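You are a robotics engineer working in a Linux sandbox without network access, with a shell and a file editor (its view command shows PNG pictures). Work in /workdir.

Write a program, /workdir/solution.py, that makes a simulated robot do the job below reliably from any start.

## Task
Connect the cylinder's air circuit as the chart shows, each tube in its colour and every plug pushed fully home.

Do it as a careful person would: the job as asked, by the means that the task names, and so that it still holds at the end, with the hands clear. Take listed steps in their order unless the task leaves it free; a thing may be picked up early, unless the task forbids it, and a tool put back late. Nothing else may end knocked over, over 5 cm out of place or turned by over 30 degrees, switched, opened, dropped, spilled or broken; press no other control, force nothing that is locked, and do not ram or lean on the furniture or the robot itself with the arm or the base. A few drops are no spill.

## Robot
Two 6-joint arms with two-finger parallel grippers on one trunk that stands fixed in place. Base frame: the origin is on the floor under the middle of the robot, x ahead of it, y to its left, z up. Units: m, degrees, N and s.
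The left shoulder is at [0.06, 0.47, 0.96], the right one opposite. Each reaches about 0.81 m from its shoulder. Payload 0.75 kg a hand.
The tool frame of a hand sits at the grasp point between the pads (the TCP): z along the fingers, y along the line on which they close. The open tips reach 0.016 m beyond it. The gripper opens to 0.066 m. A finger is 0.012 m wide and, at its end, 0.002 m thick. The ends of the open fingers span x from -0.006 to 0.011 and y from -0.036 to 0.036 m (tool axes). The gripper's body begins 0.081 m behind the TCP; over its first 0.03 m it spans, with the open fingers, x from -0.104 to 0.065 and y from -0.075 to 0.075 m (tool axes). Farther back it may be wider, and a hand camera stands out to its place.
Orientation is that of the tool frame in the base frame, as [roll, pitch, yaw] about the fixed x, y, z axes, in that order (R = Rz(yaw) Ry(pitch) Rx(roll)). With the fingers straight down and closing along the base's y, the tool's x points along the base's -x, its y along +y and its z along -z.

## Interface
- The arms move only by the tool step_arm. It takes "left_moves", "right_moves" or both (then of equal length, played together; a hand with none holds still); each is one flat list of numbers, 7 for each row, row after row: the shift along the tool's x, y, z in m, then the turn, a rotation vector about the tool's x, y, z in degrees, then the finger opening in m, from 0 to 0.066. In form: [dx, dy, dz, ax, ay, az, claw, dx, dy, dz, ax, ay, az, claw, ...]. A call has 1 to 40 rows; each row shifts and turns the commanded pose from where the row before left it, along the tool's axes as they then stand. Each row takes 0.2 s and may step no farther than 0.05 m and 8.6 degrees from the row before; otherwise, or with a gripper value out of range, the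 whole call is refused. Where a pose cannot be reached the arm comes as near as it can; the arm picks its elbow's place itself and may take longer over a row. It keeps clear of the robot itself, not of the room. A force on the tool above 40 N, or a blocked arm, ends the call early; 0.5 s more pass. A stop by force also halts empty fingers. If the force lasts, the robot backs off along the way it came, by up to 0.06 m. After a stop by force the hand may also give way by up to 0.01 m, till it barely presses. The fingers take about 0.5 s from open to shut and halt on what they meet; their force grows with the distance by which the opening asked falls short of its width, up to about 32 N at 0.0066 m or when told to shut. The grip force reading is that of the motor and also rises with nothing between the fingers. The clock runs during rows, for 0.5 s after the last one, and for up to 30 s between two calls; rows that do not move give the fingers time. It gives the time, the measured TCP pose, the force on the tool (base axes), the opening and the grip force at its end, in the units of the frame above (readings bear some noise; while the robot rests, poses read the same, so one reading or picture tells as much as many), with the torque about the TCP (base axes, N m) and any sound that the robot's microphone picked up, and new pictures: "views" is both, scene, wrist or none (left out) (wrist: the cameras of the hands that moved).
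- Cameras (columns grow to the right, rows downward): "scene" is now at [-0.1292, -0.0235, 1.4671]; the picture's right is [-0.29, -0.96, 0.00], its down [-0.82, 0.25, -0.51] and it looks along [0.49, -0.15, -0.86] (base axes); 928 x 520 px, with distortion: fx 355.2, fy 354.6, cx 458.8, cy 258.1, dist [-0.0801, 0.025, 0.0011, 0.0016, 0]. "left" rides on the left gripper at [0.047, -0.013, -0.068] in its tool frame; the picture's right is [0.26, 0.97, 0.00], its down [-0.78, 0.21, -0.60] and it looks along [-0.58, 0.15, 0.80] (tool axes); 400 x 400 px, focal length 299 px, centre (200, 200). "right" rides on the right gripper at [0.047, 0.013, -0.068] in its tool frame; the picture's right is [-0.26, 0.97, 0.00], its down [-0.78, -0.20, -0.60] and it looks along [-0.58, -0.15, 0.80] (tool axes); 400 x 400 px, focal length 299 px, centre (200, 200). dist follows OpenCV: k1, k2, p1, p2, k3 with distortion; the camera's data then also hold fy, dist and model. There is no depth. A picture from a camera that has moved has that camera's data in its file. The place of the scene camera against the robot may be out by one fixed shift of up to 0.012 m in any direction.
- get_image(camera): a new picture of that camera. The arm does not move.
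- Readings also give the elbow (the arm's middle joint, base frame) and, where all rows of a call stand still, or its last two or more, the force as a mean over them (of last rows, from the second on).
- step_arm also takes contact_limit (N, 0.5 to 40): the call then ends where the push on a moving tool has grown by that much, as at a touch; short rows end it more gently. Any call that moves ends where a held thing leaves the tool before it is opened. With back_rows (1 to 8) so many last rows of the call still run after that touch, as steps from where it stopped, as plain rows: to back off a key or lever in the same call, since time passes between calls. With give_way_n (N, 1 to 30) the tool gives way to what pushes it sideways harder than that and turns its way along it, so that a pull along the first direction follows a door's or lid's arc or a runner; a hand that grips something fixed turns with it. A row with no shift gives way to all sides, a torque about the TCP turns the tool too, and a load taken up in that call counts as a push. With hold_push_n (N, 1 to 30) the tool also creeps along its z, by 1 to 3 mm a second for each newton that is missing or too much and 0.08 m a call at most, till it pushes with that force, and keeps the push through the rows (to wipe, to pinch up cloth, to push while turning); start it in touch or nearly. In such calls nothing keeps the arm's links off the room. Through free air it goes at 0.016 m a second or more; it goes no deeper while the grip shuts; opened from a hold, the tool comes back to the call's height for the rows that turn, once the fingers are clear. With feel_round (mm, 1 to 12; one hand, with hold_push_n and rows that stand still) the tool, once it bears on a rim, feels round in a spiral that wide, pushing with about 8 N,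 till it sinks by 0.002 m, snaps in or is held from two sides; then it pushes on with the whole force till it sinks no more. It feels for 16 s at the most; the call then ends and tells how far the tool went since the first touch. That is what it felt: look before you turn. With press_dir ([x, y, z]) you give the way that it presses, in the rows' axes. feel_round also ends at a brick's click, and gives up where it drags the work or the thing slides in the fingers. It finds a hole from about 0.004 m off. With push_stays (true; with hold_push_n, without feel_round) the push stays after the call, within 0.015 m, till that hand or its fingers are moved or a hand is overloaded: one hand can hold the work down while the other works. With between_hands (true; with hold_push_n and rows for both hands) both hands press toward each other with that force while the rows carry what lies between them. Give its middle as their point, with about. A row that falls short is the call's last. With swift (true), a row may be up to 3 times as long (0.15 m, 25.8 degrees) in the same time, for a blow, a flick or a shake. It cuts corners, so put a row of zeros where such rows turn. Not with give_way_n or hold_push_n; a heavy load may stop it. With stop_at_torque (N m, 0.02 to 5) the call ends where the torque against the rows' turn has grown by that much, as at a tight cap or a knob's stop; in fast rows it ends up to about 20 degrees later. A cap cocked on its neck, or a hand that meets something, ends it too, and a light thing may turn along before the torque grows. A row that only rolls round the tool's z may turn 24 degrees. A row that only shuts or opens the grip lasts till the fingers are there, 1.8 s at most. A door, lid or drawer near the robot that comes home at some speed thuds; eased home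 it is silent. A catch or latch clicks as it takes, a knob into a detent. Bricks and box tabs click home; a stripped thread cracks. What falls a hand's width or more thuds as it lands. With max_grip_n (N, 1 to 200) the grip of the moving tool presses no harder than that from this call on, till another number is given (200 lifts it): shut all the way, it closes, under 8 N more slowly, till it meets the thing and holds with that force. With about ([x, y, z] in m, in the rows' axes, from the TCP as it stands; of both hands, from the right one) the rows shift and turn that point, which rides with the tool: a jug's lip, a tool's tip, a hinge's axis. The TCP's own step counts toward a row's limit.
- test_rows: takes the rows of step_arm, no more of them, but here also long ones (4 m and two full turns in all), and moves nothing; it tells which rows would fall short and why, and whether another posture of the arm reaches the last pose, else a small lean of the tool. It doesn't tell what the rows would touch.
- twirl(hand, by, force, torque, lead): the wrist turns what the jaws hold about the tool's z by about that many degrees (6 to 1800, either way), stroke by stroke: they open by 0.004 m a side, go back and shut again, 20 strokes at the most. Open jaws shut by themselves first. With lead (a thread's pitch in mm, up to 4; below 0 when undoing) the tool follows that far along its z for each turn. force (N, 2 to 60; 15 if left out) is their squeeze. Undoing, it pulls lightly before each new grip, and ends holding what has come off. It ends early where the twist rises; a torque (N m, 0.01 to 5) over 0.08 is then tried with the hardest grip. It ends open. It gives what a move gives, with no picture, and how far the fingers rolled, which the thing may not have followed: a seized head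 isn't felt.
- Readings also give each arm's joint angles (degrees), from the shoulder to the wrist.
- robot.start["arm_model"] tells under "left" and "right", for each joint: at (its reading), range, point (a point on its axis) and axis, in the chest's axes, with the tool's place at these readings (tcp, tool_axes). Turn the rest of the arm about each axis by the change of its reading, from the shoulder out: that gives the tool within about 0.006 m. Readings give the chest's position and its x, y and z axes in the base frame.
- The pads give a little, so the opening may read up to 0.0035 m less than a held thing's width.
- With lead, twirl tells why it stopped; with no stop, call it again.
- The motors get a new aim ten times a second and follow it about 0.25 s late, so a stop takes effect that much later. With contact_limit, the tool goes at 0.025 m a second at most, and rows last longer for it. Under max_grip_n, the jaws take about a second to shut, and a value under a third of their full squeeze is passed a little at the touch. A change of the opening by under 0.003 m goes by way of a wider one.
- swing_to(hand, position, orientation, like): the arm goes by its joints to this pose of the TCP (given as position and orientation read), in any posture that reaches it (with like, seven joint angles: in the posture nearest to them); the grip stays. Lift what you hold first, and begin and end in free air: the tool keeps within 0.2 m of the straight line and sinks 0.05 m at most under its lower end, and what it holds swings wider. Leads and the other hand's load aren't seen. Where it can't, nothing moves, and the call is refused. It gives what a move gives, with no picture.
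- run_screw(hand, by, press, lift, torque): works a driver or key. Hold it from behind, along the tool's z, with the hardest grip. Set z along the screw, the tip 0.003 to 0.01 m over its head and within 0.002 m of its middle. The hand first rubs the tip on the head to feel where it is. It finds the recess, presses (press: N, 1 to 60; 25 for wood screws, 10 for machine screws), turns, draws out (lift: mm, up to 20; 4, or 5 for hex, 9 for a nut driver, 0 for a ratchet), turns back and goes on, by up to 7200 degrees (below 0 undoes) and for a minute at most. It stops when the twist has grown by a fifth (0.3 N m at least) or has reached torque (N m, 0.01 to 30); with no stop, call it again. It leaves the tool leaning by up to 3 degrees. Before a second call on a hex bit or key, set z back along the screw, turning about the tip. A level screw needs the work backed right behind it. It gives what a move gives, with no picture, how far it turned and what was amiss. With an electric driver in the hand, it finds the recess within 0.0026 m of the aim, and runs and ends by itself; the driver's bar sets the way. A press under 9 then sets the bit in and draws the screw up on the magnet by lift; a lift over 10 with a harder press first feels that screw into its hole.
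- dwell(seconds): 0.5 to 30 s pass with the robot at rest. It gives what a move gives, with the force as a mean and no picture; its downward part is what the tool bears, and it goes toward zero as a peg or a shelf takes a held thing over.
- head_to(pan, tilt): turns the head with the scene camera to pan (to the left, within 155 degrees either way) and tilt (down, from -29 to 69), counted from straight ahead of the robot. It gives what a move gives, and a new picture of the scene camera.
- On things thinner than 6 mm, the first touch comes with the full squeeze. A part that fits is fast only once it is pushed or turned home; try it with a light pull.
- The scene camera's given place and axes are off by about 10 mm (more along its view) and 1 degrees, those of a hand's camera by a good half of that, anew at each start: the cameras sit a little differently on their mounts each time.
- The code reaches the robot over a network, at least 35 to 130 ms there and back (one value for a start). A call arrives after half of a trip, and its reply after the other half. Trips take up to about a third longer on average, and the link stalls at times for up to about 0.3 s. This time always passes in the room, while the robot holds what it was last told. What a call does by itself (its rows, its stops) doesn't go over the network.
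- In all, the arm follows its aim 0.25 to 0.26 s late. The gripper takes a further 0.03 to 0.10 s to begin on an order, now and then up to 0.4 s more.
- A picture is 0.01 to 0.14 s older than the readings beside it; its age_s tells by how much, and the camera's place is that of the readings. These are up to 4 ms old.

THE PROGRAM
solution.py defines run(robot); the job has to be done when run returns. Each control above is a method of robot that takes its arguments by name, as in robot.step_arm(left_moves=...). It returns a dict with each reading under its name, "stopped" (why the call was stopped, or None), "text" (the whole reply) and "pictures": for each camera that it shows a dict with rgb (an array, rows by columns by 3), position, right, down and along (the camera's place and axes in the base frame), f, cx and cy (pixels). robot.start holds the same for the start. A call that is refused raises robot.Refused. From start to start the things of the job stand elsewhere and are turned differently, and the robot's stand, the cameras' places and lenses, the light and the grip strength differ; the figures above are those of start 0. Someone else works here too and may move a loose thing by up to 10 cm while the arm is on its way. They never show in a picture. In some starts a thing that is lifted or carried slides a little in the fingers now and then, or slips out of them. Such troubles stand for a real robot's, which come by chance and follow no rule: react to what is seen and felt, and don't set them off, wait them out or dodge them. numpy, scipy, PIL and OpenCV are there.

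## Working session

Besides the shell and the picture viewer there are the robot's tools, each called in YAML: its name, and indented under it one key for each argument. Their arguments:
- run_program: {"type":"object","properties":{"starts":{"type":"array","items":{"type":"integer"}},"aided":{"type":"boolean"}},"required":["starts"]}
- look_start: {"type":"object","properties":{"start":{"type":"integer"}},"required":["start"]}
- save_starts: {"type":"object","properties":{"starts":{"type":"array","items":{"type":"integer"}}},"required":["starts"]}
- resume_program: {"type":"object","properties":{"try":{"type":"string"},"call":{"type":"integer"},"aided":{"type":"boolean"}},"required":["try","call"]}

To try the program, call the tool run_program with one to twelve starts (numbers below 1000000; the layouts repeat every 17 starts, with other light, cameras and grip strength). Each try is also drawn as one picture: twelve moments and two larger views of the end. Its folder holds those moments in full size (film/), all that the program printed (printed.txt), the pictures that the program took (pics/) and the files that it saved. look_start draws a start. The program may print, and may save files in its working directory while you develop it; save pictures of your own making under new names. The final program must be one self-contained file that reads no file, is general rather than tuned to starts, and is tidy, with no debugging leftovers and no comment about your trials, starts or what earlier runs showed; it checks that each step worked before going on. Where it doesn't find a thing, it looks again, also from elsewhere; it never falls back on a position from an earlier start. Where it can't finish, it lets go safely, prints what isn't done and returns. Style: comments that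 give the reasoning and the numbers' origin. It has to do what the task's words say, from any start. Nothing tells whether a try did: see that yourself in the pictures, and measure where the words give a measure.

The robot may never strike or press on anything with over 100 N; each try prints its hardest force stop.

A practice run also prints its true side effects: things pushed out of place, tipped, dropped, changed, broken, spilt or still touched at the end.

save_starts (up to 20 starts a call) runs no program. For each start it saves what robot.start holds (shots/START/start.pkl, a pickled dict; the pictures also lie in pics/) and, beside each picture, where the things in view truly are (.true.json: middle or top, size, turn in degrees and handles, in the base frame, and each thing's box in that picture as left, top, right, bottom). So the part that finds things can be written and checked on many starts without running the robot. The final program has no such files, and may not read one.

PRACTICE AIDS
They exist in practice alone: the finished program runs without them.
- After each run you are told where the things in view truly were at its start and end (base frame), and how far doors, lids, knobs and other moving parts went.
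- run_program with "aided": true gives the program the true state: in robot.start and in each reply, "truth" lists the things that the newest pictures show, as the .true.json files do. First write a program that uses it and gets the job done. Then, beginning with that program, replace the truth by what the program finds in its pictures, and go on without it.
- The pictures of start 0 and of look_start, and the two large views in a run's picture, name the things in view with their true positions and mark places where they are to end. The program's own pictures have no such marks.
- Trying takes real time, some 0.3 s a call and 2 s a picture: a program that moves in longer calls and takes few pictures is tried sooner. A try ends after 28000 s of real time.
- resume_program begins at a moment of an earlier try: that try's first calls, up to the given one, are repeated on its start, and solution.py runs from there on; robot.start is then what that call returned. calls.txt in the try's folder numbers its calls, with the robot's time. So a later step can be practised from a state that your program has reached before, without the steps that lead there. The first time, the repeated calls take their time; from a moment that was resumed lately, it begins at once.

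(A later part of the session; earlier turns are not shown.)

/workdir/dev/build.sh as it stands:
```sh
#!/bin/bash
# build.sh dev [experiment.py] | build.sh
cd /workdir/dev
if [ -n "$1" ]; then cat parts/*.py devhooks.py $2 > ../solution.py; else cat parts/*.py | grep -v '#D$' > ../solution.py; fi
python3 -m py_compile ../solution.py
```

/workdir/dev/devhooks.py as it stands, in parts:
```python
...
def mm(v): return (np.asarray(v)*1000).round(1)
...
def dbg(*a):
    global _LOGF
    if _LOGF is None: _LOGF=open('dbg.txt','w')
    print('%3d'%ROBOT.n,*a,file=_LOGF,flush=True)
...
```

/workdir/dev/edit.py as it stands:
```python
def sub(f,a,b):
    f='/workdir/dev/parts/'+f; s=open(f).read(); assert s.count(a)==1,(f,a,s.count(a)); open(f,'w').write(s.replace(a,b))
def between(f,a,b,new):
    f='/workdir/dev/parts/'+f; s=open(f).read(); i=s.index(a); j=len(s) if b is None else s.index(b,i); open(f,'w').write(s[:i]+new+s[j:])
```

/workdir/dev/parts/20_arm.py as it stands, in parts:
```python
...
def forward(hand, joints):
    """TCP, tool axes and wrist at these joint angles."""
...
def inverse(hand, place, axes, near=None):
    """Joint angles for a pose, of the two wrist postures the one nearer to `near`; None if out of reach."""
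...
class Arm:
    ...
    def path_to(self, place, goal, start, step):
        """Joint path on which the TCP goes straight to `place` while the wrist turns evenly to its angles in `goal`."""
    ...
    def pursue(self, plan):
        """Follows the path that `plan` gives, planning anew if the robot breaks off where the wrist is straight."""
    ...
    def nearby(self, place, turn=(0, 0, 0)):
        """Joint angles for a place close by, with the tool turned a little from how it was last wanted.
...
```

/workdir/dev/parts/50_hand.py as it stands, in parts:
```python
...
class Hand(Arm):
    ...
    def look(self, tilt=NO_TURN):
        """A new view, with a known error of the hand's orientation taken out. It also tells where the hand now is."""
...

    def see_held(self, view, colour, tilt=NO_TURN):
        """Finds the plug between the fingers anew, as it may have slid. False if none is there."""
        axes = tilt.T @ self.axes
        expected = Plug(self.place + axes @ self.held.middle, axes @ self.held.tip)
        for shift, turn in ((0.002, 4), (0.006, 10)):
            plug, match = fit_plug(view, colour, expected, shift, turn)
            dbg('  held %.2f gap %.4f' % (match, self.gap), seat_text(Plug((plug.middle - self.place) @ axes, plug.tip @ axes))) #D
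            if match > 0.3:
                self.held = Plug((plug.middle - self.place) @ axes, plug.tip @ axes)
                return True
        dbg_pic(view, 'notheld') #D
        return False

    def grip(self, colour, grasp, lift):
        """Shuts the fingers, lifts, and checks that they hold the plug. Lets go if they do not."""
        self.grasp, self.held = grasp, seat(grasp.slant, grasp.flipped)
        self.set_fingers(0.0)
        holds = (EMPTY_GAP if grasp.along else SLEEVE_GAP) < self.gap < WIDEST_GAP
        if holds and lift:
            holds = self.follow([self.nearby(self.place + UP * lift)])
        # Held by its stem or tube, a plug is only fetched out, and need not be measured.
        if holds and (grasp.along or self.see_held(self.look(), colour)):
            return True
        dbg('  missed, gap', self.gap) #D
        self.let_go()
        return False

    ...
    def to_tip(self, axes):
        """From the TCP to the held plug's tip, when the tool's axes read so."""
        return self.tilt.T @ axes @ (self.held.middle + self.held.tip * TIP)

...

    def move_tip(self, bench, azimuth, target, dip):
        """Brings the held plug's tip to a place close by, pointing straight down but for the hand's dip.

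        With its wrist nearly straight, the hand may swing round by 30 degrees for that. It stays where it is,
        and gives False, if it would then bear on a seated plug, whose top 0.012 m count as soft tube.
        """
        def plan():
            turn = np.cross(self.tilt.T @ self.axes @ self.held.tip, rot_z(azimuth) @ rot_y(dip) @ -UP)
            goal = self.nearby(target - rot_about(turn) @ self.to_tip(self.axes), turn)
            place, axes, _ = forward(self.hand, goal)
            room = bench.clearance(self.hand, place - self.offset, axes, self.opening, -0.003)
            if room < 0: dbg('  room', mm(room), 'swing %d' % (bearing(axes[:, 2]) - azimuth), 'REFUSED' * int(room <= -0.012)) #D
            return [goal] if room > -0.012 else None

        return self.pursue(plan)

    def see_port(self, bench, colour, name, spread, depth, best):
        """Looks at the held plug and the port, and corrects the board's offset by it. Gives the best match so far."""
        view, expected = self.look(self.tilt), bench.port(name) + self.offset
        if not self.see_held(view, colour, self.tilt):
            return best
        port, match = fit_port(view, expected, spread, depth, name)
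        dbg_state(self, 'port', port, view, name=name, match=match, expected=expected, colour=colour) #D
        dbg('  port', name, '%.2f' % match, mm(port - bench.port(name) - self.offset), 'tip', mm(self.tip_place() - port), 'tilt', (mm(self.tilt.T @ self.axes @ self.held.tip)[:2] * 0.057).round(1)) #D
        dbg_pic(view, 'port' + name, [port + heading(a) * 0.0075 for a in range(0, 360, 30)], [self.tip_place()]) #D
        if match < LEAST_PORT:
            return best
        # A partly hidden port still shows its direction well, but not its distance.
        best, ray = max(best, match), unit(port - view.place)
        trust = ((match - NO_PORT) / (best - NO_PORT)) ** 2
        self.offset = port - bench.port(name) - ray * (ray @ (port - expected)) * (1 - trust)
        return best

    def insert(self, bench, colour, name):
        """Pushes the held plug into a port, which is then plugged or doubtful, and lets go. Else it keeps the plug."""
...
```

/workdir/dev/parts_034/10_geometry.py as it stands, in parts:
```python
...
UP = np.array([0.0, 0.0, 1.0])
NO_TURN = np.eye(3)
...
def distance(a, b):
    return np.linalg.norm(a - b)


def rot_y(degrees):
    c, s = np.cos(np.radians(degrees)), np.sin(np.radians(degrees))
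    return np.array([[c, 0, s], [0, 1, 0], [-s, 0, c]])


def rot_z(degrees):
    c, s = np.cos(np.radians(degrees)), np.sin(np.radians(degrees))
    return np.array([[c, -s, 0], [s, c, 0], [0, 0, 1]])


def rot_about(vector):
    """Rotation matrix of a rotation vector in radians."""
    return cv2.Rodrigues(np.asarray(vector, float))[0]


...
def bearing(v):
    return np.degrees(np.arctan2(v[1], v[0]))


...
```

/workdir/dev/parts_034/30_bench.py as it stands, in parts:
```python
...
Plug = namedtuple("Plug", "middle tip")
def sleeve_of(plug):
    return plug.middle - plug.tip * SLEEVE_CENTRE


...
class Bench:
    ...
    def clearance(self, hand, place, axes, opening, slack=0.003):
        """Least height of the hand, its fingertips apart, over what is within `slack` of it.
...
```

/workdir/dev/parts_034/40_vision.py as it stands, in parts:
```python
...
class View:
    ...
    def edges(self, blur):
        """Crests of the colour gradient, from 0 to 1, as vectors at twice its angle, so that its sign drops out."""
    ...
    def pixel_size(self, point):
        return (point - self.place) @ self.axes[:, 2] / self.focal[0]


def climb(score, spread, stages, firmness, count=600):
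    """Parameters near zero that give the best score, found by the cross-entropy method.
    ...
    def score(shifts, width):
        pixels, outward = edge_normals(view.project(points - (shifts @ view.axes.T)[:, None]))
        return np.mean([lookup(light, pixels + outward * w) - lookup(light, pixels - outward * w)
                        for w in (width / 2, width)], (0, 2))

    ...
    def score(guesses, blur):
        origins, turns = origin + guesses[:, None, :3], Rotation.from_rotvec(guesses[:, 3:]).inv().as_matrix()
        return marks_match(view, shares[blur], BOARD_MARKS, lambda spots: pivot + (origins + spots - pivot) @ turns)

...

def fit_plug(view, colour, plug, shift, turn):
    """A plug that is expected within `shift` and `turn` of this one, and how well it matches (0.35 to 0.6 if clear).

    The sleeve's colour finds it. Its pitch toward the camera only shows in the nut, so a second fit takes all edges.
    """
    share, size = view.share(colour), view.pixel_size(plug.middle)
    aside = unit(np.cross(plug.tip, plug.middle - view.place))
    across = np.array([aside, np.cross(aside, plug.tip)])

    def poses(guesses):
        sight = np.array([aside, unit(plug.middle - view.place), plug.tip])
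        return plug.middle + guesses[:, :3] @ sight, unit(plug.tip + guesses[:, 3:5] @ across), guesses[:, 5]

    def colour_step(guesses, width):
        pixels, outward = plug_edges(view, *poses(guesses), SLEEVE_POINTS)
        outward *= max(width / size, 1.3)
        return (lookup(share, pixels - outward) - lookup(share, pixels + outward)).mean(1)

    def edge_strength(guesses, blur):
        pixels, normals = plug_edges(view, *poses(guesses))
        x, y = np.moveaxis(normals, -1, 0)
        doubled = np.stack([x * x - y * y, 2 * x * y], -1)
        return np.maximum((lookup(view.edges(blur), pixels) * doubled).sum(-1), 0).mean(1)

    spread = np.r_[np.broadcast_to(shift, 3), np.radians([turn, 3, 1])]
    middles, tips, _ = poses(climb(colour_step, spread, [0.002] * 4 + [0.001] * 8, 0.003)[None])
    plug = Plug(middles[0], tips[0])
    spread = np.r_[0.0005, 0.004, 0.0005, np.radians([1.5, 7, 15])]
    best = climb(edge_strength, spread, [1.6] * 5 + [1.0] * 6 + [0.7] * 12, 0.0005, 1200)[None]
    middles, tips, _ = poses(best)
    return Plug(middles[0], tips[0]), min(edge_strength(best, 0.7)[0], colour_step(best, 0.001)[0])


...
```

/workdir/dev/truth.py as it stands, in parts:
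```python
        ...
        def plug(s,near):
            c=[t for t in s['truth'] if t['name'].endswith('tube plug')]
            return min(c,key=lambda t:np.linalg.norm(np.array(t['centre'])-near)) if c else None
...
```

```bash
cd /workdir/dev; cp -r parts parts_043; cat > /tmp/e1.py <<'EOF'
import sys; sys.path.insert(0,'/workdir/dev')
from edit import *
between('50_hand.py','    def move_tip(self','    def see_port(self','''    def move_tip(self, bench, azimuth, target, dip):
        """Brings the held plug's tip to a place close by, pointing straight down but for the hand's dip.

        The joints turn as little as they can. With its wrist nearly straight, the hand may then swing round by
        30 degrees; if it would so bear on a seated plug, it keeps its azimuth. False if that has no room either.
        """
        def has_room(joints):
            place, axes, _ = forward(self.hand, joints)
            room = bench.clearance(self.hand, place - self.offset, axes, self.opening, -0.003) #D
            if room < 0: dbg('  room', mm(room), 'swing %d' % (bearing(axes[:, 2]) - azimuth), 'REFUSED' * int(room <= -0.012), joints.round()) #D
            # The top 0.012 m of a seated plug's outline are soft tube.
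            return bench.clearance(self.hand, place - self.offset, axes, self.opening, -0.003) > -0.012

        def plan():
            turn = np.cross(self.tilt.T @ self.axes @ self.held.tip, rot_z(azimuth) @ rot_y(dip) @ -UP)
            goal = self.nearby(target - rot_about(turn) @ self.to_tip(self.axes), turn)
            if has_room(goal):
                return [goal]
            axes = rot_about(turn) @ self.tilt.T @ self.axes
            axes = self.tilt @ rot_z(azimuth - bearing(axes[:, 2])) @ axes
            place = target - self.to_tip(axes)
            goal = inverse(self.hand, place, axes, self.joints)
            dbg('  EXACT', goal is not None and goal.round(), self.joints.round()) #D
            return self.path_to(place, goal, self.joints, 0.01) if goal is not None and has_room(goal) else None

        return self.pursue(plan)

''')
sub('40_vision.py','''def fit_plug(view, colour, plug, shift, turn):
    """A plug that is expected within `shift` and `turn` of this one, and how well it matches (0.35 to 0.6 if clear).

    The sleeve's colour finds it. Its pitch toward the camera only shows in the nut, so a second fit takes all edges.
    """
    share, size = view.share(colour), view.pixel_size(plug.middle)
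''','''def fit_plug(view, colour, plug, shift, turn, pinched=(0, 0, 0)):
    """A plug that is expected within `shift` and `turn` of this one, and how well it matches (0.35 to 0.6 if clear).

    The sleeve's colour finds it. Its pitch toward the camera only shows in the nut, so a second fit takes all edges.
    Along the direction in which it is `pinched`, the sleeve keeps its place to 0.5 mm, which fixes its distance.
    """
    share, size, sleeve = view.share(colour), view.pixel_size(plug.middle), sleeve_of(plug)
''')
sub('40_vision.py','''    def colour_step(guesses, width):
''','''    def pinching(score):
        def held_back(guesses, stage):
            strayed = (sleeve_of(Plug(*poses(guesses)[:2])) - sleeve) @ pinched
            return score(guesses, stage) - 0.0015 * (strayed / 0.0005) ** 2

        return held_back

    def colour_step(guesses, width):
''')
sub('40_vision.py','climb(colour_step, spread','climb(pinching(colour_step), spread')
sub('40_vision.py','climb(edge_strength, spread','climb(pinching(edge_strength), spread')
sub('50_hand.py','''    def see_held(self, view, colour, tilt=NO_TURN):
        """Finds the plug between the fingers anew, as it may have slid. False if none is there."""
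''','''    def see_held(self, view, colour, tilt=NO_TURN, known=True):
        """Finds the plug between the fingers anew, as it may have slid along the pads. False if none is there."""
''')
sub('50_hand.py','fit_plug(view, colour, expected, shift, turn)\n','fit_plug(view, colour, expected, shift, turn, axes[:, 1] * known)\n')
sub('50_hand.py','self.see_held(self.look(), colour))','self.see_held(self.look(), colour, known=False))')
EOF
python3 /tmp/e1.py; grep -n "def sleeve_of" -A4 parts/*.py; cat parts/30_bench.py parts/35_plan.py
```

```text
parts/30_bench.py:39:def sleeve_of(plug):
parts/30_bench.py-40-    return plug.middle - plug.tip * SLEEVE_CENTRE
parts/30_bench.py-41-
parts/30_bench.py-42-
parts/30_bench.py-43-def lie_alike(a, b):
# ---------------------------------------------------------------------------------------------------- The bench

# The circuit on the chart: tube colour and its two ports. M is the main valve, P the push-button valve,
# A and B the distributor, C and R the cylinder's ends. Far ports come first, so that no tube arches in their way.
CIRCUIT = [("red", "R", "M2"), ("red", "C", "M4"), ("yellow", "M14", "P2"), ("blue", "P1", "A"), ("blue", "M1", "B")]
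PORT_COLOUR = {name: colour for colour, *ports in CIRCUIT for name in ports}
COLOURS = sorted(set(PORT_COLOUR.values()))

# The board is one fixed assembly, square to the bench; only its place varies. Its measures, from the hand
# cameras' pictures, are in mm from the top of port M14: ports as (x, y), parts as (x0, x1, y0, y1, top).
TABLE, PORT_TOP = 0.740, 0.791
PORTS = {name: np.array([x, y, 0]) / 1000 for name, (x, y) in {
    "M14": (0, 0), "M1": (-26, -64), "M4": (26, -42), "M2": (26, -88), "C": (140, 69), "R": (140, -51),
    "P2": (50, 102), "P1": (50, 144), "B": (-35, 114), "A": (-35, 164)}.items()}
PARTS = {name: np.array(box) / 1000 for name, box in {
    "plate": (-100, 173, -135, 220, -35), "valve": (-56, 42, -109, 17, -13), "silencers": (-78, -56, -92, -35, -18),
    "button valve": (17, 66, 77, 205, -13), "button": (34, 66, 170, 202, 10), "distributor": (-63, -17, 88, 185, -13),
    "hose": (-92, -63, 170, 186, -15), "cylinder": (112, 150, -110, 88, -13)}.items()}
BOARD_MIDDLE, PARTS_TOP = np.array([0.04, 0.04, 0]), PORT_TOP - 0.013
COLLAR_RADIUS, BORE_RING_RADIUS = 0.0075, 0.0039

# The chart is 0.42 m wide and leans back by 30 degrees, whose tangent is 0.57.
CHART_HALF_WIDTH, CHART_LEAN = 0.21, 0.57
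# The robot's own deck, with the margin that test_rows keeps from it.
DECK_FRONT, DECK_TOP = 0.178, 0.86

# A plug is a coloured sleeve, a hex nut and a stem, measured in the hand cameras' pictures. Its middle is where
# sleeve and nut meet, and its tip lies TIP ahead of that.
SLEEVE, PLUG_RADIUS, TIP, STEM = 0.018, 0.0063, 0.020, 0.012
SLEEVE_CENTRE = 0.0095
# A tube's length, and how far from one plug's port it lets the other lie. Held up, that one hangs below and ahead.
TUBE_LENGTH, TETHER, HANGS_BELOW, HANGS_AHEAD = 0.39, 0.31, 0.33, 0.06
# The two corners of a finger's end in the tool frame, the one on the camera's side first.
FINGERTIP = np.array([[0.0072, 0, 0.016], [-0.0022, 0, 0.016]])

Plug = namedtuple("Plug", "middle tip")


def sleeve_of(plug):
    return plug.middle - plug.tip * SLEEVE_CENTRE


def lie_alike(a, b):
    """Whether two sightings are of one plug that has not moved, within the scene camera's scatter."""
    return distance(a.middle, b.middle) < 0.012 and angle_between(a.tip, b.tip) < 30


def hand_points(hand, opening):
    """Points on the outside of a hand, in its tool frame; the first eight are the fingertips' corners.

    In order: the wedge-shaped fingers, the camera, the fingers' rail, the gripper's motor and the wrist.
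    """
    def box(xs, ys, zs):
        return list(product(xs, ys, zs))

    points = []
    for share in (0, 0.15, 0.3, 0.5, 0.75, 1):
        x, y = FINGERTIP[:, 0] + np.array([0.024, -0.027]) * share, opening / 2 + 0.002 + 0.028 * share
        points += box(x, (-y, -opening / 2, opening / 2, y), [FINGERTIP[0, 2] - 0.074 * share])
    camera = -0.013 if hand == "left" else 0.013
    points += box((0.04, 0.065), camera + np.array([-0.012, 0, 0.012]), (-0.068, -0.09))
    points += box((-0.02, 0.02), np.linspace(-0.075, 0.075, 11), (-0.081, -0.108))
    points += box((-0.12, -0.1, -0.08, -0.05), (-0.02, -0.007, 0.007, 0.02), (-0.107, -0.13, -0.15))
    points += box((-0.035, 0.035), (-0.035, 0, 0.035), (-0.13, -0.16, -0.19, -0.22))
    return np.array(points)


class Bench:
    """Where the board is, which ports are plugged, and how high things stand on the bench."""

    def __init__(self, origin, chart, chart_yaw, plugged=()):
        self.origin, self.chart, self.chart_yaw, self.plugged = origin, chart, chart_yaw, set(plugged)
        # Ports in which a plug may stand without being latched.
        self.doubtful = set()
        # The loose plugs as last seen, and the grasps that have failed, each with its plug.
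        self.lying, self.missed = [], []

    def port(self, name):
        return self.origin + PORTS[name]

    def anchor(self, ports):
        """The one of a tube's ports that is plugged already, or None."""
        return next((name for name in ports if name in self.plugged), None)

    def seated(self, name):
        """A plug that is home in this port."""
        return Plug(self.port(name) + UP * (TIP - STEM), -UP)

    def fixed_colour(self, colour):
        """Points on what might be taken for a lying plug of this colour: seated plugs, collars, the supply hose."""
        seated = [self.port(name) + UP * height for name in self.plugged for height in (0.013, 0.021)
                  if PORT_COLOUR[name] == colour]
        if colour != "blue":
            return seated
        hose = [self.origin + np.array([x, 178, z]) / 1000 for x, z in ((-66, -22), (-75, -22), (-84, -24), (-87, -32))]
        return seated + [self.port(name) - UP * 0.003 for name in PORTS] + hose

    def height(self, points, margin=0.0):
        """Top of what stands under each point or within `margin` of it."""
        ports = [(x - 0.008, x + 0.008, y - 0.008, y + 0.008, 0.035 * (name in self.plugged))
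                 for name, (x, y, _) in PORTS.items()]
        x0, x1, y0, y1, top = np.array([*PARTS.values(), *ports]).T
        x, y = np.moveaxis(points[..., None, :2] - self.origin[:2], -1, 0)
        wide = np.asarray(margin)[..., None]
        over = (x0 - wide < x) & (x < x1 + wide) & (y0 - wide < y) & (y < y1 + wide)
        # The chart's place is only known to 0.01 m.
        behind, along, _ = np.moveaxis((points - self.chart) @ rot_z(self.chart_yaw), -1, 0)
        chart = TABLE + (behind + margin + 0.01) / CHART_LEAN * (np.abs(along) < CHART_HALF_WIDTH + margin + 0.01)
        deck = DECK_TOP * (points[..., 0] < DECK_FRONT + margin)
        return np.maximum.reduce([np.where(over, PORT_TOP + top, TABLE).max(-1), chart, deck])

    def near_plug(self, points, room, but=None):
        """Whether, seen from above, a point is within `room` of a loose plug's axis. `but` is a plug to leave out."""
        for plug in self.lying:
            along, aside, _ = np.transpose((points - plug.middle) @ rot_z(bearing(plug.tip)))
            beyond = along - np.clip(along, -SLEEVE, TIP - STEM)
            if np.any(np.hypot(beyond, aside) < room) and not (but and lie_alike(plug, but)):
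                return True
        return False

    def is_open_table(self, point):
        """Whether a point is well clear of the board, the chart and the bench's edges.

        Those are 0.27 m in front of the board's middle and over 0.5 m to either side.
        """
        x, y, _ = point - self.origin - BOARD_MIDDLE
        return x > -0.2 and abs(y) < 0.47 and self.height(point, 0.03) <= TABLE

    def clearance(self, hand, place, axes, opening, slack=0.003):
        """Least height of the hand, its fingertips apart, over what is within `slack` of it.

        The hand's orientation may be off by some 5 degrees, so the slack grows by 0.08 of the distance from the TCP.
        """
        local = hand_points(hand, opening)[8:]
        points = place + local @ axes.T
        return (points[:, 2] - self.height(points, slack + 0.08 * np.linalg.norm(local, axis=1))).min()


# ---------------------------------------------------------------------------------------------------- Planning

# The fingers' slant to a plug, the best first. At the port it is also their lean from upright.
# Below 50 the gripper's motor meets the table at the grasp; above 66 the camera no longer sees the port.
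PLUGGING_SLANTS = (55, 52, 58, 61, 64, 66)
# This leaves 7 mm on either side of the sleeve.
GRASP_OPENING = 0.026
# Where there is no room for that, a plug can still be fetched out with the fingers less open: by its sleeve,
# by the tube right behind it or by its stem. As (along, opening, the slants that keep the fingers off the rest).
TIGHT_GRIPS = ((0, 0.019, (75, 90, 105)), (-0.019, 0.014, (75, 90)), (0.0255, 0.014, (90, 105)))
# What it costs that there is no grasp at all: more than the most awkward one.
NO_GRASP = 12

# `flipped` has the camera on the side of the plug's tube. `swing` is how far the hand is turned off the plug's
# direction; the closing pads bring the plug into line. `roll` leans the hand to one side. `along` moves the
# grasp from the sleeve toward the tip, and `slack` is the room kept beside the fingers.
Grasp = namedtuple("Grasp", "cost hand slant flipped swing roll along opening slack",
                   defaults=(False, 0, 0, 0, GRASP_OPENING, 0.003))
# A way to hold a plug, whatever its place.
Way = namedtuple("Way", "cost hand slant flipped")
# A hand, the port it plugs into, the ways to hold the plug for that, and where the tube's other plug is to lie.
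Route = namedtuple("Route", "cost hand port ways site")
# Points along the stretch by which a tube is taken, and the poses through which it is then dragged.
Drag = namedtuple("Drag", "stretch poses")

# Ways to hold a plug that is only handed over, and ways to hold one that is only laid somewhere better.
LIFTING_WAYS = [Way(abs(slant - 65) / 15, hand, slant, False) for hand in SHOULDER for slant in (65, 55, 75, 90)]
CARRYING_WAYS = [Way(abs(slant - 90) / 15, hand, slant, flipped) for hand in SHOULDER
                 for flipped, slants in ((False, (90, 75, 105, 60, 52)), (True, (90, 75, 105))) for slant in slants]


def ways_of(hand, ways):
    return [way for way in ways if way.hand == hand]


def within_reach(hand, place, axes):
    """Whether the arm reaches a pose with some degrees of each joint to spare for the small moves that follow."""
    q, spare = inverse(hand, place, axes), np.array([5, 3, 6, 8, 5, 8])
    return q is not None and np.all((JOINT_LOW + spare <= q) & (q <= JOINT_HIGH - spare))


def seat(slant, flipped=False):
    """A plug, in the tool frame, that is well gripped with the fingers at `slant` to it.

    The fingertips reach past its axis by nearly its radius, and stay 3 mm behind the nut:
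    gripped by the nut, which is wider than the sleeve, a plug pivots at a light touch.
    """
    s, c = np.sin(np.radians(slant)), np.cos(np.radians(slant))
    tip, below = np.array([[s, 0, c], [-c, 0, s]]) * [-1 if flipped else 1, 1, 1]
    return Plug(tip * ((FINGERTIP @ tip).max() + 0.003) + below * ((FINGERTIP @ below).max() - 0.0057), tip)


def approach(bench, hand, name, slant):
    """Azimuth from which this hand has room to push a plug into a port at this slant, or None.

    If it can, the wrist stays bent by 10 degrees: when it is straight, feeling for the bore sets it spinning.
    """
    port = bench.port(name)
    for least_bend, turn in product((10, 0), (0, -6, 6, -12, 12, -18, 18)):
        azimuth = bearing(port - SHOULDER[hand]) + turn
        axes = leaning(azimuth, slant)
        place = port + UP * (TIP - STEM) - axes @ seat(slant).middle
        if (within_reach(hand, place, axes) and within_reach(hand, place + UP * 0.06, axes)
                and abs(inverse(hand, place, axes)[4]) >= least_bend
                and bench.clearance(hand, place, axes, GRASP_OPENING) > 0.006):
            return azimuth
    return None


def plugging_ways(bench, name):
    """The ways to hold a plug in which it can go straight on into this port."""
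    return [Way(abs(slant - PLUGGING_SLANTS[0]) / 5, hand, slant, False)
            for hand, slant in product(SHOULDER, PLUGGING_SLANTS) if approach(bench, hand, name, slant) is not None]


def grasp_pose(plug, grasp):
    """TCP and tool axes for a grasp of this plug."""
    tip = rot_z(grasp.swing) @ plug.tip
    above = rot_about(tip * np.radians(grasp.roll)) @ unit(UP - tip * tip[2])
    s, c = np.sin(np.radians(grasp.slant)), np.cos(np.radians(grasp.slant))
    z, x = c * tip - s * above, (s * tip + c * above) * (-1 if grasp.flipped else 1)
    axes = np.c_[x, np.cross(z, x), z]
    return plug.middle + plug.tip * grasp.along - axes @ seat(grasp.slant, grasp.flipped).middle, axes


def can_grasp(bench, plug, grasp):
    """Whether a grasp, and the look from above it, are in reach, with only the fingertips near the bench."""
    place, axes = grasp_pose(plug, grasp)
    if not all(within_reach(grasp.hand, place + UP * height, axes) for height in (0, 0.07)):
        return False
    fingertips = place + hand_points(grasp.hand, grasp.opening)[:8] @ axes.T
    return ((fingertips[:, 2] - bench.height(fingertips, grasp.slack)).min() > -0.004
            and bench.clearance(grasp.hand, place, axes, grasp.opening, grasp.slack) > 0.003 + max(grasp.slack, 0)
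            and not bench.near_plug(fingertips, PLUG_RADIUS + grasp.slack, plug))


def tight_grasps(ways):
    """Grasps for a cramped place. As a last resort the fingers may brush the board: they are wedges, and give."""
    choices = product(ways, (0, -12, 12), (0, -12, 12, -24, 24), TIGHT_GRIPS, (0.002, 0, -0.003))
    return [Grasp(way.cost + 5 + abs(swing) / 8 + abs(roll) / 12 - 1500 * slack, *way[1:], swing, roll, *grip, slack)
            for way, swing, roll, (*grip, slants), slack in choices if way.slant in slants]


def best_grasp(bench, plug, ways, rolls=(0, -8, 8), tight=False):
    """The most forgiving grasp, held in one of these ways, that is in reach and clear; or None."""
    choices = [Grasp(way.cost + (swing / 12) ** 2 + abs(roll) / 5, *way[1:], swing, roll)
               for way, swing, roll in product(ways, (0, -10, 10, -20, 20, -28, 28), rolls)]
    if tight:
        choices += tight_grasps(ways)
    missed = [old for where, old in bench.missed if lie_alike(where, plug)]

    def cost(new):
        """A grasp much like one that has failed here gives way to others."""
        return new.cost + 3 * sum((old.hand, old.along, old.opening) == (new.hand, new.along, new.opening)
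                                  and abs(old.swing - new.swing) + abs(old.slant - new.slant) <= 10 for old in missed)

    possible = (grasp for grasp in sorted(choices, key=cost) if can_grasp(bench, plug, grasp))
    return next((grasp._replace(cost=cost(grasp)) for grasp in possible), None)


def turned(plug, degrees):
    return Plug(plug.middle, rot_z(degrees) @ plug.tip)


def grasp_cost(bench, plug, ways):
    grasp = best_grasp(bench, plug, ways, rolls=(0,))
    return grasp.cost if grasp else NO_GRASP


def hanging_pose(hand, point):
    """TCP and azimuth from which a tube's free plug hangs at this point."""
    azimuth = bearing(point - SHOULDER[hand])
    return point - heading(azimuth) * HANGS_AHEAD + UP * HANGS_BELOW, azimuth


def landing(site):
    """Where to set a free plug down, to be dragged to a site; dragging turns it to point away from its port."""
    return site.middle + site.tip * 0.05


def over_landing(site):
    """Where the free plug hangs before it comes down aslant, so that it topples with its tip away from the port."""
    return landing(site) + site.tip * 0.035 + UP * 0.045


def can_hang(hand, site):
    place, azimuth = hanging_pose(hand, over_landing(site))
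    axes = leaning(azimuth, PLUGGING_SLANTS[0])
    return all(within_reach(hand, place + UP * height, axes) for height in (-0.03, 0.02))


def tail_sites(bench, anchor, ways, radius):
    """Where, at this distance from port `anchor` and pointing away from it, a plug is grasped in one of these ways.

    Gives (cost, plug), the best first. A plug only lands near where it is aimed, and turned by
    some 25 degrees, so each site counts by its surroundings.
    """
    def cost(site):
        if not (bench.is_open_table(site.middle) and bench.is_open_table(landing(site))):
            return NO_GRASP
        return np.mean([grasp_cost(bench, turned(site, turn), ways) for turn in (-25, 0, 25)])

    centre = at_height(bench.port(anchor), TABLE + PLUG_RADIUS)
    sites = [Plug(centre + heading(a) * radius, heading(a)) for a in range(0, 360, 10)]
    costs = np.array([cost(site) for site in sites])
    around = (np.roll(costs, 1) + 2 * costs + np.roll(costs, -1)) / 4
    return [(around[i], sites[i]) for i in np.argsort(around) if costs[i] < NO_GRASP]


def resting_sites(bench, anchor, ways):
    """Like tail_sites, for a plug that a hand lays down. That of a loose tube goes beside the board, pointing at it."""
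    if anchor:
        return tail_sites(bench, anchor, ways, TETHER - 0.03)
    centre = at_height(bench.origin + BOARD_MIDDLE, TABLE + PLUG_RADIUS)
    sites = [Plug(centre + [x, 0.25 * side, 0], heading(turn - 90 * side))
             for side, x, turn in product((-1, 1), (-0.09, -0.04, 0.01, 0.06, -0.14), (-25, 0, 25))]
    rated = [(grasp_cost(bench, site, ways), site) for site in sites]
    return sorted((pair for pair in rated if pair[0] < NO_GRASP), key=lambda pair: pair[0])


def laying_site(bench, sites, way):
    """The best of these sites, turned a little if need be, at which a plug held in this way can be laid; or None."""
    # A plug may roll a little when it is let go, so it is given 0.04 m of room if there is that much.
    sites = [(cost + 6 * bench.near_plug(site.middle, 0.04), site) for cost, site in sites]
    rated = [(cost + abs(turn) / 8, turned(site, turn)) for cost, site in sites for turn in (0, -15, 15, -30, 30)]
    rated.sort(key=lambda pair: pair[0])
    return next((pair for pair in rated if can_grasp(bench, pair[1], Grasp(*way))), None)


def grip_on_tube(bench, stretch):
    """A plug whose grasp takes this stretch of tube, 5 mm deeper than by a sleeve if there is room below."""
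    middle = len(stretch) // 2
    height = max(stretch[middle, 2] - 0.005, bench.height(stretch[middle]) + PLUG_RADIUS)
    return Plug(at_height(stretch[middle], height), unit(stretch[middle + 2] - stretch[middle - 2]))


def tube_grasps(bench, grip, hand, finished):
    """The grasps of a stretch of tube that are in reach and clear, the best first. It bends to suit the fingers.

    `finished` are points along the finished tubes. A hand that got under one would tear it out as it rises.
    """
    choices = product((90, 75, 105, 60, 120, 45), (False, True), (0, -20, 20), range(-45, 46, 15))
    grasps = [Grasp((abs(slant - 90) + 1.5 * abs(swing) + abs(roll)) / 20, hand, slant, flipped, swing, roll, 0, 0.02)
              for slant, flipped, swing, roll in choices]
    for grasp in sorted(grasps):
        if can_grasp(bench, grip, grasp):
            place, axes = grasp_pose(grip, grasp)
            x, y, above = ((place + hand_points(hand, grasp.opening) @ axes.T)[:, None] - finished).T
            if np.all(np.maximum(np.hypot(x, y), above) > 0.015):
                yield grasp


def drag_poses(bench, anchor, length, grip, grasp, site):
    """Poses that lift a tube, gripped at `length` from its first plug, and lower it toward a site; or None.

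    If that plug is seated at `anchor`, they leave the tube slack: its bends there and at the fingers take up length.
    """
    def tethered(point):
        if not anchor:
            return point
        root = sleeve_of(bench.seated(anchor))
        return root + (point - root) * min(1, (0.85 * length - 0.02) / distance(point, root))

    end = tethered(site.middle)
    end = Plug(at_height(end, bench.height(end, 0.02) + 0.02), site.tip)
    start, start_axes = grasp_pose(grip, grasp)
    place, axes = grasp_pose(end, grasp._replace(swing=0, roll=0))
    # So high that what hangs from the fingers clears the seated plugs. Leaning fingers also draw back a little.
    lift = UP * (max(TUBE_LENGTH - length, 0 if anchor else length) + 0.08)
    back = at_height(start_axes[:, 2], 0) * 0.05
    poses = [(tethered(start + lift - back), start_axes), (tethered(place + lift), axes), (place, axes)]
    possible = all(within_reach(grasp.hand, *pose) and bench.clearance(grasp.hand, *pose, GRASP_OPENING) > 0.006
                   for pose in poses)
    return poses if possible else None


def best_drag(bench, anchor, length, grip, grasps, sites):
    """Cost, grasp and poses for dragging a tube, in one of these grasps, toward one of these sites; or None."""
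    ends = sorted(((cost / 2 + abs(turn) / 20, turned(site, turn)) for cost, site in sites[:12]
                   for turn in (0, -25, 25, -50, 50)), key=lambda pair: pair[0])
    for grasp, (cost, site) in product(islice(grasps, 6), ends):
        if poses := drag_poses(bench, anchor, length, grip, grasp, site):
            return grasp.cost + cost, grasp, poses
    return None


def routes(bench, ports):
    """The routes that a tube's next plug can take."""
    free, found = [name for name in ports if name not in bench.plugged], []
    for name in free:
        ways, sites = plugging_ways(bench, name), [(0, None)]
        for other in set(free) - {name}:
            after = Bench(bench.origin, bench.chart, bench.chart_yaw, bench.plugged | {name})
            sites = tail_sites(after, name, plugging_ways(after, other), TETHER)
        for hand in SHOULDER:
            best = next(((cost, site) for cost, site in sites if site is None or can_hang(hand, site)), None)
            if best and ways_of(hand, ways):
                found.append(Route(best[0], hand, name, ways_of(hand, ways), best[1]))
    return found
```

```bash
cd /workdir/dev; ./build.sh dev && echo ok
```

```text
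ok
```

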